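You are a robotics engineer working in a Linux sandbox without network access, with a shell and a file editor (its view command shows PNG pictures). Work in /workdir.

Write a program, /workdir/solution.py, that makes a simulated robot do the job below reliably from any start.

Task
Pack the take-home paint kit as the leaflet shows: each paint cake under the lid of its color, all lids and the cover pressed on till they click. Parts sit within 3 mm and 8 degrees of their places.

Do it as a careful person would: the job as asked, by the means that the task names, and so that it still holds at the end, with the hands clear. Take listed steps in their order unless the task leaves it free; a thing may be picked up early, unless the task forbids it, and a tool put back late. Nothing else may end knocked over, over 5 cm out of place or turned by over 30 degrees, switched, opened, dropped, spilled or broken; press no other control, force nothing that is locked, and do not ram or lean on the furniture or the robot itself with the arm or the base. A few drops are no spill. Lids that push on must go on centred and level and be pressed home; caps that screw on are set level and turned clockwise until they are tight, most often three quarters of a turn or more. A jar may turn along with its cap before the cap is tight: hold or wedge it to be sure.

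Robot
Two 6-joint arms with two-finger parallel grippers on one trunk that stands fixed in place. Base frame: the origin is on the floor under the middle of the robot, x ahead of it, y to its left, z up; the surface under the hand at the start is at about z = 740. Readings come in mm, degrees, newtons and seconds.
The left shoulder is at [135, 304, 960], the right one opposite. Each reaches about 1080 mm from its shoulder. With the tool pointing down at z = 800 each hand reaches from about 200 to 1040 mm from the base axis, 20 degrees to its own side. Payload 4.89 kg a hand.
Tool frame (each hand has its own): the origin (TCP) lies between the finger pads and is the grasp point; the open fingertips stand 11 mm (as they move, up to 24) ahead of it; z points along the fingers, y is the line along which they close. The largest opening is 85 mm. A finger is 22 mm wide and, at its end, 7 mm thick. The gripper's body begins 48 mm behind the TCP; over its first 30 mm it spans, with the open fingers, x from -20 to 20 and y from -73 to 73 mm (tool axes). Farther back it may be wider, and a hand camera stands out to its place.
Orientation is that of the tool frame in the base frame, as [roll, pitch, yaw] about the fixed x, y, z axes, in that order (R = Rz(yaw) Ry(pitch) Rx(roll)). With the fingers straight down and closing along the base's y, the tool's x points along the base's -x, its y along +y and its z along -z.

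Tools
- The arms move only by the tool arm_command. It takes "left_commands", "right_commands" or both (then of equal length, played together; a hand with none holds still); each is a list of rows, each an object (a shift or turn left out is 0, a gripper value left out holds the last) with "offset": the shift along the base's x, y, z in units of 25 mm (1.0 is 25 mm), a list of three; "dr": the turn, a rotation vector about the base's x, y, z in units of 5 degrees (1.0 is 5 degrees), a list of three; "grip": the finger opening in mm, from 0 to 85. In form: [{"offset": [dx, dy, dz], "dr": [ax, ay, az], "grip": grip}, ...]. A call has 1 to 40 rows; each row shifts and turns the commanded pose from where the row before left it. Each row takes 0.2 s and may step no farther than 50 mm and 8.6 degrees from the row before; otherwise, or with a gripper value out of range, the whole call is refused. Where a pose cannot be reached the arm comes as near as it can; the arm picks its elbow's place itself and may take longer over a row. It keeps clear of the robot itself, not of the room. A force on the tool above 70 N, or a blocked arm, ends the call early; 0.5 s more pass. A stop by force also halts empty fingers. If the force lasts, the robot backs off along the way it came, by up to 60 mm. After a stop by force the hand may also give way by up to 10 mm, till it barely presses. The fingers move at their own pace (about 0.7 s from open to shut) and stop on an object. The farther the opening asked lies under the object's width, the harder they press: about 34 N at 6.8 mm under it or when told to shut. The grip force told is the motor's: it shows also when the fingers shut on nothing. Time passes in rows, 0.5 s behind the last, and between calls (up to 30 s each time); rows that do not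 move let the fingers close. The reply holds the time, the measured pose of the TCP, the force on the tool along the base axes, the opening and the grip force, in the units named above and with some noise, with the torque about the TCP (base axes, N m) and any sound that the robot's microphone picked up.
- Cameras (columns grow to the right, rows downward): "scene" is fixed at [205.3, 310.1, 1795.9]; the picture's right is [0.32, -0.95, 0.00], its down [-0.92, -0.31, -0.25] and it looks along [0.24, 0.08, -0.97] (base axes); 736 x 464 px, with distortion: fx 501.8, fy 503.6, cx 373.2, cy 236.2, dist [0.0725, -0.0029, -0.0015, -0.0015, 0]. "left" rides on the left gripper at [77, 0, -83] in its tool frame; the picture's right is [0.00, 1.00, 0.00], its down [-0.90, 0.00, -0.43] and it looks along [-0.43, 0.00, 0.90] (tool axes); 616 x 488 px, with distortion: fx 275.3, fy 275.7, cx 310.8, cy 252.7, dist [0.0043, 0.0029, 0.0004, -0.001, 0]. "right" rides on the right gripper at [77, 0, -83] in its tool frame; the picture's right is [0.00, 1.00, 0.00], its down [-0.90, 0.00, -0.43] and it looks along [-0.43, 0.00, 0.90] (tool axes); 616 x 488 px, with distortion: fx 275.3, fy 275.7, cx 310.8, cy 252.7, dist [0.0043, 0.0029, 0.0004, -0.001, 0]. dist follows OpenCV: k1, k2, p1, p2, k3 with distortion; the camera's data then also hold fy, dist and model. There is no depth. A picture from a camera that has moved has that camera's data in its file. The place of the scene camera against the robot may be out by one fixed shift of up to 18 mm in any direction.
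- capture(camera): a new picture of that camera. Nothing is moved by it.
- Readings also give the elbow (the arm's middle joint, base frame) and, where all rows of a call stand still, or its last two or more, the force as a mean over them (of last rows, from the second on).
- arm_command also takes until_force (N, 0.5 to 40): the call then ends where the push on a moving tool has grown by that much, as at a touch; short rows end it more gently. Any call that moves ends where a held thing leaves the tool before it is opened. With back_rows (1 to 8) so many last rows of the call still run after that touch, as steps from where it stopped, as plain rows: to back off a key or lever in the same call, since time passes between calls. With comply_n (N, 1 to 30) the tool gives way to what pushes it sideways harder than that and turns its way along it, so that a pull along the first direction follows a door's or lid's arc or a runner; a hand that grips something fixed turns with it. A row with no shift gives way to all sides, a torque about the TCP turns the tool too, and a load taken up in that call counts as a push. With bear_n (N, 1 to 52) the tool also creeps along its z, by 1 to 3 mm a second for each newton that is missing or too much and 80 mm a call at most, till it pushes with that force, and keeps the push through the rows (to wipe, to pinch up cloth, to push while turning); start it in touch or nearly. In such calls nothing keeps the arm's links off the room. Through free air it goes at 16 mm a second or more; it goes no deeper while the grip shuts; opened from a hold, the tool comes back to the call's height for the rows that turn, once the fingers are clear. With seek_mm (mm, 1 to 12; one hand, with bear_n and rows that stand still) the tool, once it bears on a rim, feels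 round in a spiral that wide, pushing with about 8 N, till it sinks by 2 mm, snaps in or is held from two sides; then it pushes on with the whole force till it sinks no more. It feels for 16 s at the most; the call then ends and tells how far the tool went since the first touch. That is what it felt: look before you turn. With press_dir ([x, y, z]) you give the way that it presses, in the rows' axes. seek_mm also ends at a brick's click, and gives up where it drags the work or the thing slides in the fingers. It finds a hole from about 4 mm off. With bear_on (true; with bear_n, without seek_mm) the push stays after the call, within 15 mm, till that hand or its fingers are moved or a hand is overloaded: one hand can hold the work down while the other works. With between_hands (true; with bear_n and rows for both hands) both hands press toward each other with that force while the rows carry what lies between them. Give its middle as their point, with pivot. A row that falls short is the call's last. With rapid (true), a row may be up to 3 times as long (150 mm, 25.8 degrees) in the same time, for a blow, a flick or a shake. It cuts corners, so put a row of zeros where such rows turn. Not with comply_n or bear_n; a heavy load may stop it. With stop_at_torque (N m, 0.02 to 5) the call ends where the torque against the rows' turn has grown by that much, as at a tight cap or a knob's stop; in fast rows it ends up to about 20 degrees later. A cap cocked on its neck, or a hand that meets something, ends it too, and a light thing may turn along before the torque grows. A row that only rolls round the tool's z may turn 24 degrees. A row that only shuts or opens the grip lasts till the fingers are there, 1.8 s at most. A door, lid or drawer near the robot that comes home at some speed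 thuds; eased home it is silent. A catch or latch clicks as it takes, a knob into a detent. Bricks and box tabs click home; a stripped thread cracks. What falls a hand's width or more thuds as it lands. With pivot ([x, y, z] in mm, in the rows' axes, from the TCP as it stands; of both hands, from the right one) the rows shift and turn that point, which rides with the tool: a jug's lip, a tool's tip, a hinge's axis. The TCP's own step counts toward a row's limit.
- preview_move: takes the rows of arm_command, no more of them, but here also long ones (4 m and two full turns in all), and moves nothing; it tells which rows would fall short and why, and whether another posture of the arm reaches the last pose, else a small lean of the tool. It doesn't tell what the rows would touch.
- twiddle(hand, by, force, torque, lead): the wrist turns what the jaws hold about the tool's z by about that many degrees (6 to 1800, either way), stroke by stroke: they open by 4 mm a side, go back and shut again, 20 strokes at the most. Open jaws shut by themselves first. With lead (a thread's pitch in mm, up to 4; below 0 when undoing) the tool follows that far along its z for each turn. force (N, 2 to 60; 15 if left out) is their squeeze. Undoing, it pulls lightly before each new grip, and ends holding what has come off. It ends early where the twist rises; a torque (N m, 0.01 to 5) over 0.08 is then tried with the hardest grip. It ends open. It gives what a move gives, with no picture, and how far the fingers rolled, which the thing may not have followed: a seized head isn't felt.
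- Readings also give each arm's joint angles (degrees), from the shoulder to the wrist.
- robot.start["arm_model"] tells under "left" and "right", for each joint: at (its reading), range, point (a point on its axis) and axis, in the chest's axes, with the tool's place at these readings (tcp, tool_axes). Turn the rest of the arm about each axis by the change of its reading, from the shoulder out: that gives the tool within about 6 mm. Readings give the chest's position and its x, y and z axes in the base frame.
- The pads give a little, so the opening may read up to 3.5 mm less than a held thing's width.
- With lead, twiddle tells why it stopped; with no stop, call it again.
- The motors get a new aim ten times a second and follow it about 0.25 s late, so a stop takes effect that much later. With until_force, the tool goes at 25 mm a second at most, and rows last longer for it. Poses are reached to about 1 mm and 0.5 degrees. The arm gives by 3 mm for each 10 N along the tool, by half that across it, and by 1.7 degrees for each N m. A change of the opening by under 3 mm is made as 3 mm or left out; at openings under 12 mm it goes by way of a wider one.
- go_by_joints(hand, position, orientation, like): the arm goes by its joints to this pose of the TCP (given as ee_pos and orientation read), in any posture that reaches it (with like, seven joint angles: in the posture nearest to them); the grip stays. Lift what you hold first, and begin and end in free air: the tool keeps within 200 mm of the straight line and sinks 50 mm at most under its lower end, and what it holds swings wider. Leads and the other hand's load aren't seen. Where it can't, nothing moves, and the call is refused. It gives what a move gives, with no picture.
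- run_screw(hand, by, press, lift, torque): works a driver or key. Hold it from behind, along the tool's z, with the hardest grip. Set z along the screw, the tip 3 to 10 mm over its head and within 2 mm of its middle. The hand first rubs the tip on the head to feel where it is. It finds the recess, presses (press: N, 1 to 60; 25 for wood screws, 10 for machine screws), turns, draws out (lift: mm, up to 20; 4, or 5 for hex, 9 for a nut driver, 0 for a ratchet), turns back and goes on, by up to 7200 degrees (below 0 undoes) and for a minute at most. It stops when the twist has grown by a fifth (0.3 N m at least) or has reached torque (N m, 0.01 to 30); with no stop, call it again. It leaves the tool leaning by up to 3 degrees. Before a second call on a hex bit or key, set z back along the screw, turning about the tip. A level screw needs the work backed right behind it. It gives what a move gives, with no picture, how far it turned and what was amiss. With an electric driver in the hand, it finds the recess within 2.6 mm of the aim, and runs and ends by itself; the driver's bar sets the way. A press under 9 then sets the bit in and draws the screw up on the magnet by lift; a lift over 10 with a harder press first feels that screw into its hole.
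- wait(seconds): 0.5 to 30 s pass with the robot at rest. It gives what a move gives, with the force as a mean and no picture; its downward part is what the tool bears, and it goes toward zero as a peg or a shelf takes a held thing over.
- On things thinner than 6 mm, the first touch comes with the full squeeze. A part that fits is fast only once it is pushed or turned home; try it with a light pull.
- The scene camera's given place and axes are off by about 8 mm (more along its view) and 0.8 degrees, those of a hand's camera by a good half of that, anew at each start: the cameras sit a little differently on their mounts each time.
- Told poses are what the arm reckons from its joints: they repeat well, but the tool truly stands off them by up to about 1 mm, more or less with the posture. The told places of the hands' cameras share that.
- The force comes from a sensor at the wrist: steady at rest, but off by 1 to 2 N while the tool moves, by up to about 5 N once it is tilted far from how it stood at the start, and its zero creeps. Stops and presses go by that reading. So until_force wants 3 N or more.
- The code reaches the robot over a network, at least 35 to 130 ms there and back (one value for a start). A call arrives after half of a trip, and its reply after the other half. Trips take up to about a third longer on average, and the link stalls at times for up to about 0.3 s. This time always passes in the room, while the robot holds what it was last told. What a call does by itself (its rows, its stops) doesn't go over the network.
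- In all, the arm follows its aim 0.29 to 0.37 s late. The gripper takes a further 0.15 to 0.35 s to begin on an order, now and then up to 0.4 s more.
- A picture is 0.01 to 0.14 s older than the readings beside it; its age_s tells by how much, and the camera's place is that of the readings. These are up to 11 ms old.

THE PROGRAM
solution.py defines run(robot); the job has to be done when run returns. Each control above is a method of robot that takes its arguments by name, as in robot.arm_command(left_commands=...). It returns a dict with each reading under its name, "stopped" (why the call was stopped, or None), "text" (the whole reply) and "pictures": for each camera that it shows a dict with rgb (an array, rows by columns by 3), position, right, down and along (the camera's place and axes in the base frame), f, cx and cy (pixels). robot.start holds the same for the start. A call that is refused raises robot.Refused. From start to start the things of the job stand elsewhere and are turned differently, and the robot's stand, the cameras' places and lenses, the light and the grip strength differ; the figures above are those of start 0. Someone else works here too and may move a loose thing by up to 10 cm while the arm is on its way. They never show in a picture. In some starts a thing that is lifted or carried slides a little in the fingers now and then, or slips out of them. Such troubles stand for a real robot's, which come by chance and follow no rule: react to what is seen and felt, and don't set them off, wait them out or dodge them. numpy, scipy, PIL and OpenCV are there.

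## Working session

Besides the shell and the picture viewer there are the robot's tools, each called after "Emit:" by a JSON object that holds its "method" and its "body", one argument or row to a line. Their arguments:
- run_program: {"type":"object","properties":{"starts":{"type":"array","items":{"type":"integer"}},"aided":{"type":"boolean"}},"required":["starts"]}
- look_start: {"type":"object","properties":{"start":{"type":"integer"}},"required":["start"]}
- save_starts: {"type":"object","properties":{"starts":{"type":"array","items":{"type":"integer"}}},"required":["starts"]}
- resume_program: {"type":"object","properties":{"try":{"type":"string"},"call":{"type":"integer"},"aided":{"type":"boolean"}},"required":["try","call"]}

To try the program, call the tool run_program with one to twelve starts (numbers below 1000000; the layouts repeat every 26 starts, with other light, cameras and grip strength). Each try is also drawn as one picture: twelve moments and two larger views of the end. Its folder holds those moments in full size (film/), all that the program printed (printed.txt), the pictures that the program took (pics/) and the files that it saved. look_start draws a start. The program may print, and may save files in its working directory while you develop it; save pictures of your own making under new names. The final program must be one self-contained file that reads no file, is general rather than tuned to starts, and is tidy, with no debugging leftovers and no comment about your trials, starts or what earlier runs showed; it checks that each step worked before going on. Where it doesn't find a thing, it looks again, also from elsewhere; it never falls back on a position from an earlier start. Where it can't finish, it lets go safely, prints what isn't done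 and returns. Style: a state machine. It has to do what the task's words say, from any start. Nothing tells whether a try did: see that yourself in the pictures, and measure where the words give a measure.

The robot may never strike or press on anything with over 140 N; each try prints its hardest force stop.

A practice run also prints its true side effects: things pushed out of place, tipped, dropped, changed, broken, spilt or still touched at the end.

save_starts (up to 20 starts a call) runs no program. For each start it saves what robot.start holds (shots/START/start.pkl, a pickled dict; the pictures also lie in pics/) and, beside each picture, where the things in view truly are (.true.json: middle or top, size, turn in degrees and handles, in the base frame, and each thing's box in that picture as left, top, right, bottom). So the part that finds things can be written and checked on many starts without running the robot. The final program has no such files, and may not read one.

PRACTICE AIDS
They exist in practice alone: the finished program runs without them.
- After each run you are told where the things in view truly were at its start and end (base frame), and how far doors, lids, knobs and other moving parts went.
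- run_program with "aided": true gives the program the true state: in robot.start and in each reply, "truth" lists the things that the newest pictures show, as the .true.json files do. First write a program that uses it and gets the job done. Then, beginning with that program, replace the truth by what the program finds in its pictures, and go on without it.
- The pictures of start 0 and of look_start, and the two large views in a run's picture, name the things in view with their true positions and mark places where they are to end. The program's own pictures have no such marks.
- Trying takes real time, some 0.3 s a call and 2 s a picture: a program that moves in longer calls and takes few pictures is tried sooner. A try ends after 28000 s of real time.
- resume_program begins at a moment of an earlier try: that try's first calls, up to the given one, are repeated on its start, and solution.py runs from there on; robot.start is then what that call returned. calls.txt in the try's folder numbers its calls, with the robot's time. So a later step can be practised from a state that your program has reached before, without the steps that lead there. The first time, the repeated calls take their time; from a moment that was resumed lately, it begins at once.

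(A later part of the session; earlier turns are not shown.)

```bash
cd /workdir && cat src/c_arm.py src/d_view.py
```

```text
# ------------------------------------------------------------ arms and hands

PAN_AXIS = np.array([60.0, 420.0, 960.0])  # of the left arm; the right one mirrors it
UPPER_ARM, FOREARM, WRIST_SIDE, WRIST_OUT, HAND = 425.0, 392.0, 134.0, 100.0, 242.0
JOINT_LOW = np.array([-160, -85, 8, -55, 20, -168])
JOINT_HIGH = np.array([160, 105, 156, 262, 160, 168])
MIRROR = np.diag([1.0, -1, 1, 1])
DOWN = np.diag([-1.0, 1, -1, 1])
CAMERA = np.array([77.0, 0, -83])  # in the tool frame
PARK = shifted(DOWN, (370, 560, 1100))
TRUNK = box((-200, 170), (-560, 560), (0, 810))
WIDE = 85.0
STIFFNESS = 2.6  # N for each mm that the hand is sent past a contact


def slanted(out, tilt):
    return out * np.sin(tilt)[..., None] + Z * np.cos(tilt)[..., None]


def forward(joints):
    """Tool poses of the left arm."""
    pan, shoulder, elbow, pitch, side, roll = np.radians(np.moveaxis(joints, -1, 0))
    out = compass(-np.degrees(pan))
    across = np.cross(Z, out)
    wrist = slanted(out, shoulder + elbow - pitch + np.pi / 2)
    z = np.cross(across, wrist) * np.sin(side)[..., None] - across * np.cos(side)[..., None]
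    x = np.cross(z, wrist) * np.sin(roll)[..., None] - wrist * np.cos(roll)[..., None]
    at = (PAN_AXIS + UPPER_ARM * slanted(out, shoulder) + FOREARM * slanted(out, shoulder + elbow)
          - WRIST_SIDE * across + WRIST_OUT * wrist + HAND * z)
    return frame(x, np.cross(z, x), z, at)


def inverse(tools):
    """Joint angles of the left arm (NaN out of reach) and the axis of its first wrist joint."""
    x, z = tools[..., :3, 0], tools[..., :3, 2]
    hub = origin(tools) - HAND * z - PAN_AXIS
    with np.errstate(invalid="ignore"):
        pan = heading(hub) + np.degrees(np.arcsin(WRIST_SIDE / length(hub[..., :2])))
        out = compass(pan)
        across = np.cross(Z, out)
        lean = np.arctan2(-z[..., 2], np.sum(z * out, -1))
        wrist = slanted(out, lean)
        knuckle = hub - WRIST_OUT * wrist
        far, high = np.sum(knuckle * out, -1), knuckle[..., 2]
        elbow = np.arccos((far**2 + high**2 - UPPER_ARM**2 - FOREARM**2) / (2 * UPPER_ARM * FOREARM))
        side = np.arccos(-np.sum(z * across, -1))
    shoulder = np.arctan2(far, high) - np.arctan2(FOREARM * np.sin(elbow), UPPER_ARM + FOREARM * np.cos(elbow))
    roll = np.arctan2(np.sum(x * np.cross(z, wrist), -1), -np.sum(x * wrist, -1))
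    joints = np.stack([-np.radians(pan), shoulder, elbow, shoulder + elbow + np.pi / 2 - lean, side, roll], -1)
    ends = [PAN_AXIS + knuckle + s * across for s in (0, 0.5 * WRIST_SIDE, 1.2 * WRIST_SIDE)]
    return np.degrees(joints), np.stack(ends, -2)


def tip_depth(opening):
    """How far the fingertips stand ahead of the TCP."""
    return np.sqrt(57.15**2 - (opening / 2 - 5.4) ** 2) - 32.85


def finger_boxes(opening):
    """Extents of the pads and links in the tool frame, fingertips first."""
    tip, inner = tip_depth(opening), opening / 2
    finger = [((-11, 11), (inner, inner + 7), (tip - 7, tip)),
              ((-11, 11), (inner, inner + 12.5), (tip - 38, tip - 7)),
              ((-15, 15), (inner, inner + 22), (tip - 55, tip - 38)),
              ((-20, 20), (0, max(inner + 33, 62)), (-78, min(tip - 55, -48)))]
    return [(xs, (s * ys[0], s * ys[1]), zs) for xs, ys, zs in finger for s in (-1, 1)]


@lru_cache(None)
def pad_points(opening):
    boxes = finger_boxes(opening)
    return np.concatenate([box(*b, 7.5) for b in boxes[:2]] + [box(*b, 16) for b in boxes[2:4]])


@lru_cache(None)
def hand_points(opening):
    pieces = finger_boxes(opening)[4:] + [((30, 100), (-19, 19), (-118, -81)), ((-59, -30), (-19, 19), (-122, -81))]
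    wrist = rings(*[(42, z) for z in (-80, -110, -140)], *[(52, z) for z in (-170, -210, -250, -300)], sides=12)
    return np.concatenate([box(*b, 22) for b in pieces] + [wrist])


class Terrain:
    """Height maps of convex obstacles, for testing whether the hand stays above them."""

    CORNER, SHAPE = np.array([-100, -1000]), (2300, 1500)

    def __init__(self, pieces, level):
        self.pieces = sorted((p for p in pieces if p[:, 2].max() > level), key=lambda piece: piece[:, 2].max())
        self.level, self.maps = level, {}

    def height(self, points, margin=0):
        """The highest top within margin of each point."""
        if margin not in self.maps:
            self.maps[margin] = np.full(self.SHAPE, int(10 * self.level), np.int16)
            for piece in self.pieces:
                fill(self.maps[margin], piece[:, :2] - self.CORNER, int(10 * piece[:, 2].max()), margin)
        cell = np.clip(np.nan_to_num(points[..., :2]) - self.CORNER + 0.5, 0, np.array(self.SHAPE[::-1]) - 1).astype(int)
        return self.maps[margin][cell[..., 1], cell[..., 0]] / 10

    def headroom(self, points, margin):
        """The least height above the terrain in each set of points."""
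        return (points[..., 2] - self.height(points, margin)).min(-1)


def line(start, end, step=40.0):
    """Poses along the straight way from start (left out) to end."""
    way = gap(start, end)
    count = max(1, int(np.ceil(max(length(way[:3]) / step, length(way[3:]) / 8))))
    return nudged(start, np.multiply.outer(np.arange(1, count + 1) / count, way))


class Arm:
    """One arm with its gripper and camera."""

    def __init__(self, robot, side, readings):
        self.robot, self.side, self.readings = robot, side, readings
        self.mirror = np.eye(4) if side == "left" else MIRROR
        self.base = place(self.mirror, PAN_AXIS[None])[0]
        self.park = self.mirrored(PARK)
        self.grip = WIDE
        self.lens = Lens()
        self.tray = None  # as this arm's camera sees it
        self.clicked = False

    def mirrored(self, tools):
        return self.mirror @ tools @ self.mirror

    def read(self, name):
        return np.asarray(self.readings[f"{self.side}_{name}"], float)

    @property
    def tool(self):
        turn = Rotation.from_euler("xyz", self.read("orientation"), degrees=True)
        return pose(self.read("ee_pos"), np.degrees(turn.as_rotvec()))

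    @property
    def opening(self):
        return float(self.read("opening"))

    def joints(self, tools):
        return inverse(self.mirrored(tools))[0]

    def reaches(self, tools, slack=0):
        joints = self.joints(tools)
        return ((joints > JOINT_LOW - slack) & (joints < JOINT_HIGH + slack)).all(-1)

    def clears(self, tools, terrain, opening):
        """Whether the hand behind the pads, the camera and the wrist keep off the terrain."""
        knuckle = place(self.mirror, inverse(self.mirrored(tools))[1])
        return ((terrain.headroom(place(tools, hand_points(opening)), 10) > 6)
                & (terrain.headroom(knuckle, 50) > 65))

    def roams(self, tools, terrain, load=None):
        """Whether the whole hand and its load are in free air."""
        openings = (self.grip, round(self.opening))
        points = np.concatenate([pad_points(opening) for opening in openings] + [load] * (load is not None))
        return self.clears(tools, terrain, max(openings)) & (terrain.headroom(place(tools, points), 10) > 5)

    def send(self, rows, **options):
        """Run one call of rows given as nudges."""
        commands = [{"offset": (row[:3] / 25).tolist(), "dr": (row[3:] / 5).tolist(), "grip": float(self.grip)}
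                    for row in rows]
        reply = self.robot.arm_command(**{f"{self.side}_commands": commands}, **options)
        self.readings.update(reply)
        self.clicked |= "snap" in str(reply.get("heard"))
        return reply

    def follow(self, path, **options):
        """Follow poses from where the tool stands; returns the last reply."""
        path = np.concatenate([[self.tool], path])
        rows = gap(path[:-1], path[1:])
        for first in range(0, len(rows), 40):
            reply = self.send(rows[first:first + 40], **options)
            if reply["stopped"]:
                break
        return reply

    def go(self, target, step=40.0, **options):
        return self.follow(line(self.tool, target, step), **options)

        self.grip = float(np.clip(round(opening, 1), 0, WIDE))
        self.send(np.zeros((1, 6)))

    def routes(self, target):
        """Paths to the target, lowest and straightest first."""
        start = self.tool
        for rise, straight in product((0, 30, 70, 130, 210), (True, False)):
            level = min(origin(start)[2], origin(target)[2]) + rise
            ends = []
            for end in (start, target):
                out = (origin(end) - self.base) * (1, 1, 0)
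                up = max(0, level - origin(end)[2])
                ends.append(shifted(end, up * (Z - 0.5 * unit(out) * (length(out) > 700))))
            first, last = self.joints(np.array(ends))
            if np.isnan([first, last]).any():
                continue
            share = np.linspace(0, 1, 400)[:, None]
            across = self.mirrored(forward(first + share * (last - first)))
            if straight:
                across[:, :3, 3] = origin(ends[0]) + share * (origin(ends[1]) - origin(ends[0]))
            steps = gap(across[:-1], across[1:])
            effort = np.cumsum(np.maximum(length(steps[:, :3]) / 42, length(steps[:, 3:]) / 7.5))
            marks = np.linspace(0, effort[-1], 2 + int(effort[-1]))[1:-1]
            path = [across[1 + np.searchsorted(effort, marks)], [ends[1]]]
            if length(gap(start, ends[0])) > 1:
                path.insert(0, np.concatenate([line(start, ends[0]), [ends[0]]]))
            if length(gap(ends[1], target)) > 1:
                path += [[ends[1]], line(ends[1], target)]
            yield np.concatenate(path)

    def free_route(self, target, terrain, load):
        """The first route, with its start, that keeps in free air once it has risen into it."""
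        for path in self.routes(target):
            poses = np.concatenate([[self.tool], path])
            probes = nudged(poses[:-1, None], gap(poses[:-1], poses[1:])[:, None] * [[0.25], [0.5], [0.75], [1]])
            probes = probes.reshape(-1, 4, 4)
            free = self.roams(probes, terrain, load)
            way = origin(probes - poses[0])
            rising = (length(way[:, :2]) < 0.55 * way[:, 2] + 1) & (np.cumsum(free) == 0)
            smooth = (abs(np.diff(self.joints(poses), axis=0)) < 30).all()
            if smooth and self.reaches(probes, 4).all() and (free | rising).all():
                return poses
        raise Setback("there is no free way for the arm")

    def travel(self, target, terrain, load=None):
        """Go to the target through free air; if it cannot be reached, come back."""
        routes = []
        for _ in range(2):
            routes.append(self.free_route(target, terrain, load))
            stopped = self.follow(routes[-1][1:])["stopped"]
            rest = gap(self.tool, target)
            if length(rest[:3]) < 4 and length(rest[3:]) < 2:
                return
            if stopped:
                raise Setback(f"the arm was stopped: {stopped}")
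        back = routes[0][length(gap(routes[0], self.tool)).argmin()::-1]
        self.follow(np.concatenate([line(self.tool, back[0]), back[1:]]))
        raise Setback("the arm fell short")

    def look(self):
        """A picture, placed by the tool's pose so that eye and hand agree."""
        picture = self.robot.capture(camera=self.side)["pictures"][self.side]
        return View(dict(picture, position=place(self.tool, CAMERA[None])[0]), self.lens, self.tool, self.opening)

    def vantage(self, point, distance, facing, terrain, slant=0):
        """A free tool pose whose camera has the point in the clear part of its picture.

        The camera faces as nearly as it can along the heading `facing`, and
        looks at the point about `slant` degrees more from the side than usual.
        """
        out = unit((point - self.base) * (1, 1, 0))
        options = np.array(list(product((0, 12, 24, 36, 48), np.arange(-180, 180, 15), (1, 0.85, 1.2))))
        tilt, swing, scale = options.T
        tools = turned(np.cross(out, Z), tilt) @ turned(Z, facing + swing) @ turned(Y, -slant) @ DOWN
        aim = CAMERA + np.outer(distance * scale, unit(Z - 0.25 * X))
        tools = shifted(tools, point) @ pose(-aim)
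        free = self.reaches(tools, -6) & self.roams(shifted(tools, -15 * Z), terrain)
        cost = np.where(free, tilt + abs(swing) / 2 + 60 * abs(scale - 1), np.inf)
        return tools[cost.argmin()] if free.any() else None


# ------------------------------------------------------------------ pictures

@dataclass
class Lens:
    """What is learnt about a camera: how it sits on its mount and its colour cast."""
    mount: np.ndarray = field(default_factory=lambda: np.zeros(6))
    gain: np.ndarray = field(default_factory=lambda: np.ones(3))
    calibrated: bool = False


class View:
    """A picture with the camera that took it."""

    def __init__(self, picture, lens, tool=None, opening=WIDE):
        self.rgb = np.asarray(picture["rgb"], np.uint8)
        self.lens, self.tool, self.opening = lens, tool, opening
        self.told = frame(*(np.asarray(picture[k], float) for k in ("right", "down", "along", "position")))
        self.focal = np.array([picture["f"], picture.get("fy", picture["f"])])
        self.centre = np.array([picture["cx"], picture["cy"]])
        self.distortion = np.asarray(picture.get("dist", np.zeros(5)), float)
        self.camera = self.mounted(lens.mount)

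    def mounted(self, mount):
        return self.told @ pose(mount[:3], mount[3:])

    def project(self, points, camera=None):
        camera = self.camera if camera is None else camera
        local = (points - origin(camera)) @ camera[:3, :3]
        x, y = np.moveaxis(np.clip(local[..., :2] / np.maximum(local[..., 2:], 1), -3, 3), -1, 0)
        k1, k2, p1, p2, k3 = self.distortion
        r2 = x * x + y * y
        radial = 1 + r2 * (k1 + r2 * (k2 + r2 * k3))
        bent = [x * radial + 2 * p1 * x * y + p2 * (r2 + 2 * x * x), y * radial + 2 * p2 * x * y + p1 * (r2 + 2 * y * y)]
        return np.stack(bent, -1) * self.focal + self.centre

    @cached_property
    def grey(self):
        return self.rgb.astype(np.float32).mean(2)

    @cached_property
    def balanced(self):
        return cv2.GaussianBlur(self.rgb * self.lens.gain.astype(np.float32), None, 0.6)

    def hidden(self, pieces=()):
        """A mask of the picture's border, the fingers and further convex pieces."""
        mask = np.ones(self.rgb.shape[:2], np.float32)
        mask[2:-2, 2:-2] = 0
        if self.tool is not None:
            for extent in finger_boxes(self.opening):
                fill(mask, self.project(place(self.tool, box(*extent))), 1, 2 if self.lens.calibrated else 22)
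        for piece in pieces:
            fill(mask, self.project(piece), 1, 2)
        return mask


def sample(image, pixels, outside=0):
    """Interpolate a picture at an array of pixel positions."""
    flat = np.asarray(pixels, np.float32).reshape(-1, pixels.shape[-2], 2)
    values = cv2.remap(image, flat, None, cv2.INTER_LINEAR, borderValue=outside)
    return values.reshape(pixels.shape[:-1] + image.shape[2:])


def peaks(values, positions):
    """Place and height of the peak in each row, between the samples."""
    rows, best = np.arange(len(values)), np.clip(values.argmax(1), 1, len(positions) - 2)
    before, top, after = (values[rows, best + k] for k in (-1, 0, 1))
    part = np.clip(0.5 * (before - after) / np.minimum(before - 2 * top + after, -1e-6), -1, 1)
    return positions[best] + part * (positions[1] - positions[0]), top


# ------------------------------------------------------------ finding the tray

def spot_tray(view, centre, span, cell, yaws):
    """The best match (score, pose) of the tray's pattern around a place on the table."""
    def grid(a, b):
        xs, ys = (np.arange(-round(half / cell), round(half / cell) + 1) * cell for half in (a, b))
        return np.stack(np.meshgrid(xs, ys, [0.0], indexing="ij"), -1)[:, :, 0]

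    cells = grid(TRAY_HALF[0] + 15, TRAY_HALF[1] + 15)
    pattern = np.where((abs(cells[..., :2]) < TRAY_HALF).all(-1), 1 - 0.5 * in_cut_out(cells), 0.2)
    pattern = cv2.GaussianBlur(pattern.astype(np.float32), None, 0.8)
    area = grid(span, span)
    centre = np.append(centre[:2], TABLE_Z - TABLE)
    pixels = view.project(area + centre)
    hidden = sample(view.hidden(), pixels, 1) > 0.5
    flat = np.where(hidden, np.median(view.grey), sample(view.grey, pixels)).astype(np.float32)
    flat += 4 * (np.indices(flat.shape).sum(0) % 2)  # keeps blank areas from matching anything
    best = (0, None)
    for yaw in yaws:
        spin = cv2.getRotationMatrix2D(((len(flat) - 1) / 2,) * 2, -yaw, 1)
        image = cv2.warpAffine(flat, spin, flat.shape, flags=cv2.INTER_NEAREST, borderMode=cv2.BORDER_REFLECT)
        _, score, _, (j, i) = cv2.minMaxLoc(cv2.matchTemplate(image, pattern, cv2.TM_CCOEFF_NORMED))
        if score > best[0]:
            best = (score, pose(centre, yaw * Z) @ pose(area[i, j] - cells[0, 0]))
    return best


def tray_marks(view, tray, reach, hidden):
    """Edges of the tray in a picture: points in its frame, their pixels and the edges' normals."""
    pixels = view.project(place(tray, EDGE_POINTS))
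    along = unit(view.project(place(tray, EDGE_POINTS + 0.2 * np.cross(Z, EDGE_NORMALS))) - pixels)
    normals = np.stack([-along[:, 1], along[:, 0]], 1)
    steps = np.arange(-reach - 1, reach + 1.1, 0.5)
    probes = pixels[:, None] + steps[:, None] * normals[:, None]
    profile = sum(sample(view.grey, probes + k * along[:, None]) for k in (-1, 0, 1)) / 3
    white = np.percentile(profile[:, 0], 75)
    drop = (profile[:, :-4] - profile[:, 4:]) / (white + 1) * (profile[:, :-4] > 0.72 * white)
    offset, strength = peaks(np.minimum(drop, 0.15 + 0.2 * drop), steps[2:-2])
    clear = sample(hidden, probes, 1).max(1) < 0.5
    good = clear & (strength > 0.06)
    return EDGE_POINTS[good], (pixels + offset[:, None] * normals)[good], normals[good]


def mark_errors(view, tray, marks, camera=None):
    points, pixels, normals = marks
    return np.sum((view.project(place(tray, points), camera) - pixels) * normals, 1)


def fit_tray(view, tray, doubt, reaches, hiding=()):
    """Refine the tray's pose on one picture; returns it with the edges that agree."""
    hidden, nudge = view.hidden(hiding), np.zeros(6)
    for reach in reaches:
        marks = tray_marks(view, nudged(tray, nudge), reach, hidden)
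        nudge = least_squares(lambda v: np.append(mark_errors(view, nudged(tray, v), marks), v / doubt),
                              nudge, loss="cauchy", f_scale=reach / 5, ftol=1e-3).x
    tray = nudged(tray, nudge)
    agree = abs(mark_errors(view, tray, marks)) < 0.8
    return tray, tuple(m[agree] for m in marks)


def fit_mount(views, tray, hiding):
    """Find from several pictures of the tray both its pose and how the camera is mounted."""
    seen = []
    for view in views:
        _, rough = spot_tray(view, origin(tray), 165, 1.5, heading(tray[:3, 0]) + np.arange(-2, 2.1, 1))
        if rough is not None:
            _, marks = fit_tray(view, rough, np.array([9, 9, 9, 1, 1, 3]), (5, 3, 2, 2), hiding)
            if len(marks[0]) > 80:
                seen.append((view, marks))
    if len(seen) < 4:
        raise Setback("too few good pictures of the tray")

    def unpack(v):
        return pose(v[:3], v[3] * Z), v[4:]

    def errors(v):
        tray, mount = unpack(v)
        found = [mark_errors(view, tray, marks, view.mounted(mount)) / 3 for view, marks in seen]
        return np.concatenate(found + [mount / [40, 40, 40, 4, 4, 4], [(v[2] - TABLE_Z + TABLE) / 8]])

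    start = np.concatenate([origin(tray), [heading(tray[:3, 0])], np.zeros(6)])
    result = least_squares(errors, start, loss="soft_l1", f_scale=0.15, x_scale="jac", ftol=1e-6)
    if np.median(abs(result.fun)) * 3 > 0.8:
        raise Setback("the pictures of the tray disagree")
    return unpack(result.x)


def white_balance(views, tray, mount):
    """Channel gains that make the tray's shaded and unclipped whites neutral."""
    inside = place(tray, EDGE_POINTS + 3 * EDGE_NORMALS * in_cut_out(EDGE_POINTS + EDGE_NORMALS)[:, None])
    colours = np.concatenate([sample(view.rgb, view.project(inside, view.mounted(mount))) for view in views])
    colours = colours.astype(float)
    colours = colours[(colours.min(1) > 80) & (colours.max(1) < 200) & (colours.min(1) > 0.65 * colours.max(1))]
    return np.median(colours[:, 1:2] / colours, 0)


def spot_leaflet(views, tray):
    """The pose of the leaflet's foot, from where its white paper borders the table."""
    up = slanted(X, np.radians(LEAFLET_LEAN))
    sides = [(s * LEAFLET_HALF * Y + h * up, -s * Y) for s in (-1, 1) for h in range(10, 130, 8)]
    foot = [(y * Y, up) for y in np.linspace(-0.95, 0.95, 30) * LEAFLET_HALF]
    border, inward = np.moveaxis(np.array(sides + foot), 1, 0)
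    probes = np.concatenate([border + 5 * inward, border - 5 * inward])
    maps = [(view, cv2.blur(likeness(view.balanced, "white"), (3, 3)) - 0.5, view.hidden()) for view in views]
    best = np.array([185.0, 0, 0])
    for spans, steps in (((56, 140, 12), (8, 10, 2)), ((6, 8, 1.5), (2, 2, 0.5))):
        options = best + np.array(list(product(*(np.arange(-a, a + 0.1, b) for a, b in zip(spans, steps)))))
        feet = tray @ pose(options * (1, 1, 0) + TABLE * Z, options * Z)
        score = 0
        for view, white, hidden in maps:
            pixels = view.project(place(feet, probes))
            inside, outside = np.split(sample(white, pixels) * (sample(hidden, pixels, 1) < 0.5), 2, axis=1)
            score = score + (inside - outside).sum(1)
        best = options[score.argmax()]
    return feet[score.argmax()]
```

```bash
cd /workdir && cat src/e_fit.py src/f_plan.py
```

```text
# ----------------------------------------------------------- finding the parts

def likeness(colours, name, slack=0):
    """How much white-balanced colours (rows, columns, 3) look like a named one, from 0 to 1."""
    hue, saturation, value = np.moveaxis(cv2.cvtColor(colours.astype(np.float32), cv2.COLOR_RGB2HSV), -1, 0)
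    middle, tolerance, least, most = COLOURS[name]
    ramps = [(tolerance + slack + 4 - abs((hue - middle + 180) % 360 - 180)) / 5, (saturation - least) / 0.1 + 0.5,
             (most + slack / 40 - saturation) / 0.06 + 0.5, (value - (110 if name == "white" else 28)) / 15]
    return np.clip(ramps, 0, 1).prod(0)


def outline(view, part, piece, at, tray):
    """Visible points of a piece's outline, in the base frame, and its outward normals in the picture."""
    pixels = view.project(place(at, piece.points)).astype(np.float32)
    ring = cv2.convexHull(pixels, returnPoints=False).ravel()
    sides = pixels[np.roll(ring, -1)] - pixels[ring]
    run = np.cumsum(length(sides))
    count = int(np.clip(run[-1] / 3, 4, 64))
    marks = (np.arange(count) + 0.5) * run[-1] / count
    side = np.searchsorted(run, marks)
    share = ((run[side] - marks) / length(sides[side]))[:, None]
    points = share * piece.points[ring[side]] + (1 - share) * piece.points[np.roll(ring, -1)[side]]
    eye = (origin(view.camera) - origin(at)) @ at[:3, :3]
    seen = np.ones(count, bool)
    for other in part.pieces:
        if other is not piece and other.opaque:
            seen &= ~other.hides(points, eye)
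            if other.colour == piece.colour:  # no edge shows in front of the same colour
                seen &= ~other.hides(2 * points - eye, points)
    points = place(at, points)
    if tray is not None:
        sunk, eye = (place(np.linalg.inv(tray), p) for p in (points, origin(view.camera)[None]))
        crossing = sunk + (eye - sunk) * sunk[:, 2:] / (sunk[:, 2:] - eye[:, 2:])
        seen &= (sunk[:, 2] > 1) | in_cut_out(crossing) | (abs(crossing[:, :2]) > TRAY_HALF).any(1)
    return points[seen], unit(sides[side[seen]][:, ::-1] * (1, -1))


def part_marks(view, part, at, reach, hidden, tray):
    """For points on a part's outline: how its pose moves them, where the edge lies, how clear it is."""
    found = [np.zeros((0, 8))]
    steps = np.arange(-reach - 2, reach + 2.1, 0.5)
    for piece in part.pieces:
        points, normals = outline(view, part, piece, at, tray) if piece.colour else ((), ())
        if not len(points):
            continue
        pixels = view.project(points[:, None] + np.vstack([np.zeros(3), 0.1 * np.eye(3)]))
        slopes = np.sum((pixels[:, 1:] - pixels[:, :1]) * normals[:, None], -1) * 10
        probes = pixels[:, :1] + steps[:, None] * normals[:, None]
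        colours = sample(view.balanced, probes)
        alike = likeness(colours, piece.colour, 3)
        total = colours.sum(-1, keepdims=True) + 300
        shade = np.concatenate([colours / total, 0.1 * np.log(total)], -1)
        change = length(shade[:, 6:-2] - shade[:, 2:-6]) / 0.055
        gate = np.maximum(alike[:, :-8], alike[:, 1:-7]) * (1 - 0.85 * alike[:, 8:])
        nearness = 1 - 0.3 * (steps[4:-4] / reach) ** 2
        rough, clarity = peaks(np.minimum(change, 0.7 + 0.3 * np.sqrt(change)) * gate * nearness, steps[4:-4])
        offset, _ = peaks(change * (abs(steps[4:-4] - rough[:, None]) < 1.3), steps[4:-4])
        marks = np.column_stack([slopes, np.radians(np.cross(points - origin(at), slopes)), offset, clarity.clip(0, 1)])
        found.append(marks[sample(hidden, probes[:, abs(steps) <= 2], 1).max(1) < 0.5])
    return np.concatenate(found)


def fit_part(part, sights, start, doubt, reaches, tray=None):
    """Refine a part's pose on (view, hidden mask) pairs; returns it and the share of the outline that agrees.

    doubt tells how far the start may be off: six spreads or their covariance.
    With tray, what is sunk in it does not count.
    """
    doubt = np.asarray(doubt, float)
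    trust = np.diag(doubt**-2) if doubt.ndim == 1 else np.linalg.inv(doubt)
    at = start
    for reach in reaches:
        marks = np.concatenate([part_marks(view, part, at, reach, hidden, tray) for view, hidden in sights])
        slopes, offsets, clarity = marks[:, :6], marks[:, 6], marks[:, 7]
        step, drift = np.zeros(6), gap(start, at)
        for scale in np.geomspace(reach, reach / 4, 5):
            weighted = slopes.T * clarity / (1 + ((slopes @ step - offsets) / scale) ** 2)
            step = np.linalg.solve(weighted @ slopes + trust, weighted @ offsets - trust @ drift)
        at = nudged(at, step)
    agree = np.minimum(1, 3 * clarity) * np.exp(-((slopes @ step - offsets) / 1.0) ** 2)
    return at, agree.sum() / (len(agree) + 8)


def fit_expected(part, sights, start, doubts, tray=None):
    """Fit a part that is expected at start, with three ever wider doubts.

    The farther a fit lets the part stray, the better it has to agree to be chosen.
    """
    fits = [fit_part(part, sights, start, doubt, (14, 9, 5, 3, 2, 2)[skip:], tray) for doubt, skip in zip(doubts, (2, 0, 0))]
    return fits[np.argmax([agreement - handicap for (_, agreement), handicap in zip(fits, (0, 0.06, 0.16))])]


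def hollow_vote(view, hidden, part, at):
    """Above 0 if the rim of a recess shows at the part's hollow end, below 0 if that end is plain."""
    radius, z = part.hollow
    facing = np.sign(z) * unit(origin(view.camera) - origin(at @ pose(z * Z))) @ at[:3, 2]
    spokes = rings(*[(radius + r, z) for r in np.arange(-4, 3.1, 0.25)], sides=120)
    pixels = view.project(place(at, spokes)).reshape(-1, 120, 2)
    seen = sample(hidden, pixels, 1).reshape(-1, 24, 5).max((0, 2)) < 0.5
    if facing < 0.4 or seen.sum() < 8:
        return 0
    colours = sample(view.rgb * view.lens.gain.astype(np.float32), pixels).reshape(-1, 24, 5, 3).mean(2) + 4
    glow = np.log(colours.max(-1) / np.median(colours[:8].max(-1), 0))
    own = np.where(length(unit(colours) - np.median(unit(colours[:8]), (0, 1))) < 0.1, glow, -1)
    rim = np.max([own[8 + k:21 + k] for k in range(2, 8)], 0)
    groove = (np.minimum(rim, 0) - glow[8:21]).max(0).clip(0)
    return np.clip(groove[seen].mean() / 0.035 - 1, -1, 1.5) * facing * seen.mean()


def right_way_round(part, sights, at):
    """The pose, or the one with the ends swapped if the pictures speak for that."""
    ways = [at, part.reversed(at)]
    votes = [sum(hollow_vote(*sight, part, way) for sight in sights) for way in ways] if part.hollow else (0, 0)
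    return ways[int(votes[1] > votes[0] + 0.1)]


def stances(part):
    """Turns in which a part may be found: at rest, or leaning on an edge."""
    found = []
    for up in part.stances:
        span = 360 / (part.fold or 360) if abs(up[2]) > 0.5 else 360
        found += [turned(Z, yaw) @ swung(up, Z) for yaw in np.arange(0, span, 15 if part.long else 30)]
    if not part.long:
        spins = (0, 30, 60) if part.fold else (0,)
        found += [turned(Z, yaw) @ turned(X, 32) @ turned(Z, spin) for yaw in range(0, 360, 60) for spin in spins]
    return found


def levelled(part, at, within):
    """The pose turned into the nearest stance, or None if none is that near."""
    up = at[2, :3]
    sides = [X, Y, -X, -Y] if part.fold else [unit(up * (1, 1, 0) + 1e-6 * X)]
    nearest = min([Z, -Z] + sides, key=lambda way: angle(way, up))
    return at @ swung(nearest, up) if angle(nearest, up) < within else None


class Survey:
    """Pictures of the table, searched for parts."""

    CELL = 3.0

    def __init__(self, views, tray, leaflet, packed):
        self.tray, self.leaflet = tray, np.concatenate(leaflet)
        self.ground = Terrain([place(tray, piece) for piece in FIXTURES], tray[2, 3] + TABLE)
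        self.known = [place(tray, stand) for stand in STANDS] + packed
        self.sights = [(view, view.hidden(self.known)) for view in views]
        self.levels = {}

    @staticmethod
    def merit(view, hidden, points):
        """How well a picture shows the points: the nearer and steeper, the better."""
        rays = origin(view.camera) - points
        seen = sample(hidden, view.project(points), 1) < 0.5
        return seen * (300 / length(rays).clip(170)) ** 2 * unit(rays)[..., 2].clip(0) ** 2

    def level(self, height):
        """A grid at some height over the ground, and each picture's colours and weights on it."""
        if height not in self.levels:
            xs, ys = np.arange(-275, 260, self.CELL), np.arange(-560, 560, self.CELL)
            cells = place(self.tray, np.stack(np.meshgrid(xs, ys, [0.0], indexing="ij"), -1)[:, :, 0])
            cells[..., 2] = cv2.GaussianBlur(self.ground.height(cells), None, 4) + height
            colours = [sample(view.balanced, view.project(cells)) for view, _ in self.sights]
            weights = [self.merit(view, view.hidden(self.known + [self.leaflet]), cells) for view, _ in self.sights]
            self.levels[height] = cells, colours, weights / (np.sum(weights, 0) + 0.01)
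        return self.levels[height]

    def spots(self, part):
        """Places on the ground where the colours suit a part, best first."""
        height = 57 if part.name == "cover" else 12
        cells, colours, weights = self.level(height)

        def votes(colour, spread):
            alike = sum(w * likeness(c, colour) for w, c in zip(weights, colours))
            return cv2.GaussianBlur(alike, None, spread / self.CELL)

        main, *others = dict.fromkeys(piece.colour for piece in part.pieces if piece.colour)
        score = votes(main, 18) if part.long else votes(main, 8) - votes(main, 20)
        if part.at is not None:
            score *= 1 + 2 * (length(cells - origin(part.at)) < 110)
        if main == "wood" and others:
            score *= np.minimum(1, 0.25 + 12 * sum(votes(colour, 14) for colour in others))
        tops = np.argwhere((score == cv2.dilate(score, np.ones((7, 7)))) & (score > 0.04))
        return [cells[i, j] - height * Z for i, j in sorted(tops, key=lambda top: -score[tuple(top)])]

    def best_sights(self, point, count=4):
        around = point + box((-12, 12), (-12, 12), (0, 0), 12)
        merits = np.array([self.merit(view, hidden, around) for view, hidden in self.sights])
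        merits = merits.min(1) + 0.3 * merits.mean(1)
        return [self.sights[i] for i in np.argsort(-merits)[:count] if merits[i] > max(0.03, 0.1 * merits.max())]

    def refine(self, part, at):
        """Fit a part near a pose; one that seems to rest flat is taken to do so."""
        sights = self.best_sights(place(at, part.points).mean(0) + 10 * Z)
        if not sights:
            return at, 0
        at, agreement = fit_part(part, sights, at, (9, 9, 9, 30, 30, 30), (6, 4, 2, 2))
        sunk = at[2, 3] - part.depth(at) < self.ground.level - 6
        agreement *= not sunk
        flat = levelled(part, at, 14)
        if flat is not None:
            ground = self.ground.height(place(flat, 0.7 * part.points)).max()
            flat[2, 3] = ground + part.depth(flat)
            if abs(flat[2, 3] - at[2, 3]) < 5 or sunk:
                rest = fit_part(part, sights, flat, (9, 9, 0.01, 0.01, 0.01, 30), (4, 2, 2))
                if rest[1] > 0.8 * agreement:
                    return rest[0], max(rest[1], agreement)
        return at, agreement

    def fit_at(self, part, spot):
        """The best (pose, agreement) of a part at a spot, however it lies."""
        sights = self.best_sights(spot + 12 * Z, 3)
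        rough, fits = [], [(None, 0)]
        for turn in stances(part) if sights else ():
            middle = turn[:3, :3] @ part.pieces[0].points.mean(0) * (part.long, part.long, 0)
            start = shifted(turn, spot - middle + part.depth(turn) * Z)
            rough.append(fit_part(part, sights, start, (6, 6, 4, 12, 12, 12), (11, 6, 3)))
        for at, _ in sorted(rough, key=lambda fit: -fit[1])[:3]:
            fits.append(self.refine(part, at))
            if abs(fits[-1][0][2, 2]) < 0.7:
                fits.append(self.refine(part, part.reversed(fits[-1][0])))
        return max(fits, key=lambda fit: fit[1])

    def locate(self, parts, others):
        """A (pose, agreement) for each of some parts of one colour, apart from each other and from others."""
        def apart(points):
            return all(length((a - b)[:2]) > 16 for a, b in combinations(points, 2))

        taken = [origin(other.at) for other in others if other.colour == parts[0].colour]
        options = []
        for part in parts:
            fits = [(None, 0)]
            for spot in [spot for spot in self.spots(part) if all(apart([spot, point]) for point in taken)][:5]:
                if len(fits) <= len(parts) or max(agreement for _, agreement in fits) < 0.7:
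                    fits.append(self.fit_at(part, spot))
            options.append(fits)
        choices = [fits for fits in product(*options) if apart([origin(at) for at, _ in fits if at is not None])]
        return max(choices, key=lambda fits: sum(agreement**2 for _, agreement in fits))

# ------------------------------------------------------------ planning a move

HOVER = 45.0  # how far from a grasp the straight approach begins
CLEARANCE = 1.2  # the least room under the fingertips
FAR = 1035.0  # beyond this distance from its base an arm cannot turn its hand freely


@dataclass
class Move:
    """How an arm takes a part from one pose to another."""
    cost: float
    arm: Arm
    part: Part
    width: float
    grasp: np.ndarray  # the tool in the part's frame
    source: np.ndarray
    opening: float
    target: np.ndarray
    release: float
    final: bool = False  # whether the target is the part's place in the tray


@lru_cache(None)
def grasps(part, hold):
    """Tool poses, in the part's frame, that hold it well, and how much speaks against each."""
    face = np.unique(box(hold.xs, (0, 0), hold.zs, 1.0), axis=0)
    hand = np.concatenate([pad_points(hold.width + 3), pad_points(hold.width + 18), hand_points(hold.width)])
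    asides = (0, -4, 4, -8, 8) + (-15, 15, -24, 24) * int(part.long)
    aside, depth = np.array(list(product(asides, (3, 4, 5, 6, 7, 8, 9, 10.5, 12, 14, 16, 19, 22, 26)))).T
    found, costs = [], []
    for lean in turned(Y, np.arange(-180, 180, 7.5)) @ DOWN:
        x, _, z = (face @ lean[:3, :3]).T
        tips = np.outer(x.mean() + aside, X) + np.outer(z.min() + depth, Z)
        inside = np.minimum(11 - abs(x - tips[:, :1]), tips[:, 2:] - z)
        share = (inside > 1.2) / (inside > 1.2).sum(1, keepdims=True).clip(1)
        middle = share @ face
        extent = np.sqrt(12 * abs(share @ (face**2).sum(1) - (middle**2).sum(1)))
        tools = turned(Z, hold.spin) @ lean @ pose(tips - tip_depth(hold.width) * Z)
        good = (extent > 3.5) & (inside.max(1) > 2.9)
        points = place(tools, hand)
        for piece in part.pieces:
            beyond = np.maximum(piece.points.min(0) - points, points - piece.points.max(0))
            good &= beyond.max(-1).min(-1) > CLEARANCE
        found.append(tools[good])
        costs.append(12 / extent[good] + 5 / inside.max(1)[good] + 0.04 * length(middle[good]))
    return np.concatenate(found), np.concatenate(costs)


def withdrawn(tools, distance):
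    """Tool poses moved as nearly upward as they can be while the pads stay in their planes."""
    closing = tools[..., :3, 1]
    return shifted(tools, distance * unit(Z - closing * closing[..., 2:]))


def stations(arm, tools, width, gaps, terrain):
    """How much speaks against each tool pose (inf if unusable), and how wide the fingers open there."""
    shape, tools = tools.shape[:-2], tools.reshape(-1, 4, 4)
    tilt, incline = angle(tools[:, :3, 2], -Z), abs(angle(tools[:, :3, 1], Z) - 90)
    tips = box((-11, 11), (-width / 2 - 7, width / 2 + 7), (tip_depth(width),) * 2)[::2]
    live = np.flatnonzero((tilt < 68) & (incline < 35))
    live = live[terrain.headroom(place(tools[live], tips), 1) > CLEARANCE]
    costs, openings = np.full(len(tools), np.inf), np.zeros(len(tools))
    for some in np.array_split(live, 1 + len(live) // 3000) if len(live) else ():
        some = some[arm.reaches(tools[some]) & arm.reaches(withdrawn(tools[some], HOVER + 15))]
        some = some[arm.clears(tools[some], terrain, width + gaps[0])]
        _, _, elbow, _, side, roll = arm.joints(tools[some]).T
        posture = ((tilt[some] / 35) ** 2 + (incline[some] / 14) ** 2 + (40 - elbow).clip(0) / 12 + (20 - elbow).clip(0) / 4
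                   + (abs(side - 90) / 60) ** 2 + (roll / 170) ** 2 + (abs(roll) - 150).clip(0) / 8)
        for spare in gaps:
            opening = min(width + spare, WIDE)
            pads = np.concatenate([pad_points(width), pad_points(opening)])
            points = place(tools[some], pads)
            tight, fair, roomy = (terrain.headroom(points, margin) for margin in (1, 3, 6))
            free = (tight > CLEARANCE) & (terrain.headroom(place(withdrawn(tools[some], 20), pads), 2) > CLEARANCE)
            cost = posture + 2 * (fair < CLEARANCE) + 0.7 * (roomy < CLEARANCE) + 0.6 * (tight < 2.4) + gaps[0] / spare
            better = free & (cost < costs[some])
            costs[some[better]], openings[some[better]] = cost[better], opening
    return costs.reshape(shape), openings.reshape(shape)


def best_move(arm, part, targets, terrain):
    """The cheapest way for an arm to take a part to one of the targets, or None."""
    at = part.at
    if not part.fold and abs(at[2, 2]) < 0.999:
        at = at @ turned(Z, heading(at[2, :3]))  # so that its y lies level
    sources, moves = at @ part.spins(), []
    for hold in part.holds if len(targets) else ():
        tools, costs = grasps(part, hold)
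        picks, openings = stations(arm, sources[:, None] @ tools, hold.width, (17, 9), terrain)
        good = np.flatnonzero(np.isfinite(picks.min(0)))
        puts, releases = stations(arm, targets[:, None] @ tools[good], hold.width, (9, 4), terrain)
        total = costs[good] + picks.min(0)[good] + puts.min(0)
        if np.isfinite(total).any():
            k = total.argmin()
            i, j = picks[:, good[k]].argmin(), puts[:, k].argmin()
            moves.append(Move(total[k], arm, part, hold.width, tools[good[k]], sources[i], openings[i, good[k]],
                              targets[j], releases[j, k]))
    return cheapest(moves)


def fingertips_on(arm, point, terrain):
    """The best tool pose that puts the shut fingertips on a point."""
    leans = np.arange(-52.5, 53, 7.5)
    tips = turned(Y, leans) @ DOWN @ pose(np.outer(np.sign(leans), 11 * X) - tip_depth(0) * Z)
    tools = (pose(point, np.outer(np.arange(0, 360, 15), Z))[:, None] @ tips).reshape(-1, 4, 4)
    costs = stations(arm, tools, 0, (2,), terrain)[0] + length(gap(arm.tool, tools)[:, 3:]) / 60
    if np.isinf(costs).all():
        raise Setback("the fingers cannot get at it")
    return tools[costs.argmin()]


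def best_drag(arm, part, terrain):
    """How to pinch a far part's handle and draw it nearer: (tool pose, where the part goes), or None.

    The fingers may come down askew to the handle; they turn it as they close.
    """
    out = (origin(part.at) - arm.base) * (1, 1, 0)
    pulls = np.concatenate([far * compass(heading(-out) + np.arange(-60, 61, 15)) for far in (25, 45, 65)])
    hold, shares, drags = part.holds[0], np.linspace(0, 1, 4), []
    pinches, demerits = grasps(part, hold)
    off_middle = abs(origin(pinches @ pose((tip_depth(hold.width) - 5) * Z))[:, 0])
    for twist in range(-60, 61, 10) if length(out) > FAR else ():
        turns = part.at @ turned(Z, shares * twist)
        ways = shifted(turns[:, None, None], np.multiply.outer(shares, pulls))
        free = terrain.headroom(place(ways, part.shell), 6).min((0, 1)) > -3
        gains = free * (length(out) - length(out + pulls))
        tools = (turns[-1] @ part.spins())[:, None] @ pinches
        costs = demerits + off_middle * abs(twist) / 120 + stations(arm, tools, hold.width, (WIDE,), terrain)[0]
        if gains.max() > 10 and np.isfinite(costs).any():
            drags.append((costs.min() + abs(twist) / 10 - gains.max() / 10,
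                          tools.reshape(-1, 4, 4)[costs.argmin()], shifted(turns[-1], pulls[gains.argmax()])))
    return min(drags, key=lambda drag: drag[0])[1:] if drags else None


def cheapest(moves):
    return min(filter(None, moves), key=lambda move: move.cost, default=None)


def resting_places(part, up, tray, terrain, arms):
    """Poses of a part on the roomiest free spots of the board that all these arms reach."""
    cells = np.array(list(product(np.arange(*BOARD_X, 22), np.arange(*BOARD_Y, 22), [BOARD])))
    turns = (turned(Z, np.arange(0, 360, 15))[:, None] @ swung(up, Z) @ turned(Z, [0, 180])).reshape(-1, 4, 4)
    spots = place(tray, cells)
    room = sum(terrain.height(spots, margin) < spots[:, 2] + 1 for margin in (30, 45, 60, 80, 105))
    far = np.max([length((spots - arm.base)[:, :2]) for arm in arms], 0)
    merit = room - abs(far - 680) / 150 - (far - 880).clip(0) / 15
    found = []
    while len(found) < 3 and merit.max() > -12:
        best = merit.argmax()
        poses = shifted(turns, cells[best] + part.depth(turns[0]) * Z)
        feet = place(poses, part.shell)
        on_board = ((feet[..., :2] > (BOARD_X[0] + 6, BOARD_Y[0] + 6))
                    & (feet[..., :2] < (BOARD_X[1] - 6, BOARD_Y[1] - 6))).all((1, 2))
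        good = on_board & (terrain.headroom(place(tray, feet), 15) > -1)
        if good.any():
            found.append(tray @ poses[good])
        merit[length(cells - cells[best]) < (70 if good.any() else 1)] = -np.inf
    return np.concatenate(found + [np.zeros((0, 4, 4))])
```

```bash
cd /workdir && cat src/g_job.py
```

```text
# ------------------------------------------------------------- the workplace

class Workplace:
    """The arms, and what is known of the things on the table."""

    def __init__(self, robot):
        readings = dict(robot.start)
        self.robot = robot
        self.arms = [Arm(robot, side, readings) for side in ("left", "right")]
        self.arm = self.home = self.arms[0]  # the working arm, and the one nearest to the tray
        self.tray = None
        self.leaflet = [piece + (145, 0, TABLE) for piece in leaflet_stand(320)]  # in the tray frame
        self.parts = kit()
        self.cover = self.parts[-1]

    def other(self, arm):
        return self.arms[arm is self.arms[0]]

    def goal(self, part):
        return self.tray @ part.goal

    def fits(self, part, at):
        """Whether a pose of a part counts as its place."""
        shift, turn = part.error(at, self.goal(part))
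        return shift < 3 and turn < 8

    def placed(self, *without):
        """The parts whose place is known."""
        return [part for part in self.parts if part.at is not None and part not in without]

    def obstacles(self, arm, idle_hand, *without):
        """Convex pieces that an arm has to keep off."""
        def column(foot, radius, top):
            return rings((radius, 0), (radius, top), sides=12) + foot * (1, 1, 0)

        idle_arm = np.concatenate([column(self.other(arm).base, 250, 1500), column(origin(idle_hand), 115, 1500)])
        pieces = [TRUNK, column(arm.base, 85, 1050), idle_arm]
        if self.tray is not None:
            pieces += [place(self.tray, piece) for piece in FIXTURES + STANDS + self.leaflet]
        return pieces + [hull for part in self.placed(*without) for hull in part.hulls(part.at)]

    def ground(self, arm, *without):
        """The terrain for picking up and putting down."""
        table = TABLE_Z if self.tray is None else origin(self.tray)[2] + TABLE
        return Terrain(self.obstacles(arm, self.other(arm).park, *without), table)

    def airway(self, arm, *without):
        """The terrain for travelling: it leaves room for things that are not yet seen or have been moved."""
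        level = 1010 if self.tray is None else 825 if self.cover.at is None else origin(self.tray)[2] + 22
        return Terrain(self.obstacles(arm, self.other(arm).tool, *without), level)

    def adopt(self, tray):
        """Go over to another estimate of the tray's pose, and take the parts along."""
        for part in self.placed():
            part.at = tray @ np.linalg.inv(self.tray) @ part.at
        self.tray = tray

    def park(self, arm):
        if length(origin(arm.tool) - origin(arm.park)) > 50:
            arm.travel(arm.park, self.airway(arm))

    def take_over(self, arm):
        """Make this the working arm, with the other one out of its way."""
        self.park(self.other(arm))
        self.arm = arm
        if arm.tray is not None:
            self.adopt(arm.tray)

    def nearest_arm(self, point):
        """The working arm, unless the point is far out for it and nearer to the other one."""
        return min((arm for arm in self.arms if arm.lens.calibrated),
                   key=lambda arm: max(900, length(point - arm.base)) + (arm is not self.arm))

    def outward(self, point):
        return heading(point - self.arm.base)

    def views(self, stops):
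        """Pictures from the working arm, for each (point, distance, facing, slant) that it can get to."""
        terrain, views = self.airway(self.arm), []
        self.arm.grip = WIDE
        for point, distance, facing, slant in stops:
            tool = self.arm.vantage(point, distance, facing, terrain, slant)
            if tool is not None:
                self.arm.travel(tool, terrain)
                views.append(self.arm.look())
        return views

    def overviews(self):
        """Ever more pictures of the table, from ever more places."""
        yield [View(picture, Lens()) for picture in self.robot.start["pictures"].values()]
        for arm in self.arms:
            self.park(arm)
        yield [View(self.robot.capture(camera="scene")["pictures"]["scene"], Lens())]
        for arm, (x, y) in product(self.arms, [(520, 500), (750, 100), (750, 500), (500, 100)]):
            self.take_over(arm)
            point = place(arm.mirror, np.array([[x, y, TABLE_Z]]))[0]
            yield self.views([(point, 420, self.outward(point), 0)])

    def tray_views(self):
        centre = origin(self.tray)
        facing = self.outward(centre)
        stops = [(-80, 250, 0, 0), (0, 190, -80, 0), (0, 220, -150, 0), (0, 160, 0, 0), (0, 220, 0, 25),
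                 (0, 190, 80, 0), (0, 220, 150, 0), (80, 250, 0, 0)]
        return self.views([(centre + aside * compass(facing + 90), distance, facing + swing, slant)
                           for aside, distance, swing, slant in stops])

    def table_views(self, x, distance):
        """Pictures along the board and back, on a line at x in the tray frame."""
        points = place(self.tray, np.array([[x, y, BOARD] for y in (-330, -110, 110, 330)]))
        along = heading(self.tray[:3, 1])
        return self.views([(point, distance, along, 0) for point in points]
                          + [(point, distance, along + 180, 0) for point in points[::-1]])

    def close_views(self, part):
        """Pictures of a part from three sides, two of which face along its axis."""
        axis = part.at[:3, 2] if abs(part.at[2, 2]) < 0.97 else part.at[:3, 1]
        centre = origin(part.at)
        across = min(heading(axis) + np.array([-90, 90]), key=lambda way: angle(compass(way), centre - self.arm.base))
        return self.views([(centre, 165, across + swing, 25) for swing in (-90, 0, 90)])

    def search(self, views):
        if not views:
            raise Setback("the camera cannot get near it")
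        return Survey(views, self.tray, [place(self.tray, piece) for piece in self.leaflet],
                      [hull for part in self.parts if part.done for hull in part.hulls(part.at)])

    def sight(self, view, part, at):
        """A picture with a mask of the things that hide a part or look like it."""
        eye = origin(view.camera)
        others = [other for other in self.placed(part, self.cover) if other.colour == part.colour
                  or length(origin(other.at) - eye) < length(origin(at) - eye) - 5]
        stands = [place(self.tray, stand) for stand in STANDS]
        return view, view.hidden(stands + [hull for other in others for hull in other.hulls(other.at)])

    def buried(self, part):
        """Whether another loose part lies on this one."""
        higher = [hull for other in self.placed(part) if not other.done and other.at[2, 3] > part.at[2, 3] + 3
                  for hull in other.hulls(other.at)]
        return Terrain(higher, 0).height(place(part.at, 0.7 * part.shell)).max() > 0

    def direct_move(self, part, arm):
        """A move straight to the part's place in the tray, or None."""
        beneath = [other for other in self.parts if other.done and part.click and other.colour == part.colour]
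        targets = shifted(self.goal(part), part.drop * Z) @ part.spins()
        move = best_move(arm, part, targets, self.ground(arm, part, *beneath))
        return move and replace(move, final=True)

    def side_move(self, part, arm):
        """A move to a free spot of the board, the right way up if that can be done, or None."""
        terrain = self.ground(arm, part)
        for up, detour in zip(part.stances, (0, 12)):
            targets = resting_places(part, up, self.tray, terrain, {arm, self.home})
            move = best_move(arm, part, targets, terrain)
            if move:
                return replace(move, cost=move.cost + detour)
        return None

    def next_move(self, part):
        """The best move for a part or, if there is none, for a neighbour that is in the way."""
        moves = []
        options = [(self.direct_move, 0), (self.side_move, 12)] * (not self.buried(part))
        for (plan, detour), arm in product(options, (self.arm, self.other(self.arm))):
            extra = detour + (arm is not self.arm) * (2 if arm.lens.calibrated else 30)
            if not moves or cheapest(moves).cost > extra + 5:
                move = plan(part, arm)
                moves += [replace(move, cost=move.cost + extra)] if move else []
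        if moves:
            return cheapest(moves)
        apart = {other: length(place(other.at, other.shell)[:, None] - place(part.at, part.shell)).min()
                 for other in self.placed(part) if not other.done}
        for other, arm in product(sorted(apart, key=apart.get), (self.arm, self.other(self.arm))):
            move = apart[other] < 60 and not self.buried(other) and self.side_move(other, arm)
            if move:
                return move
        raise Setback("there is no way to take hold of it")
```

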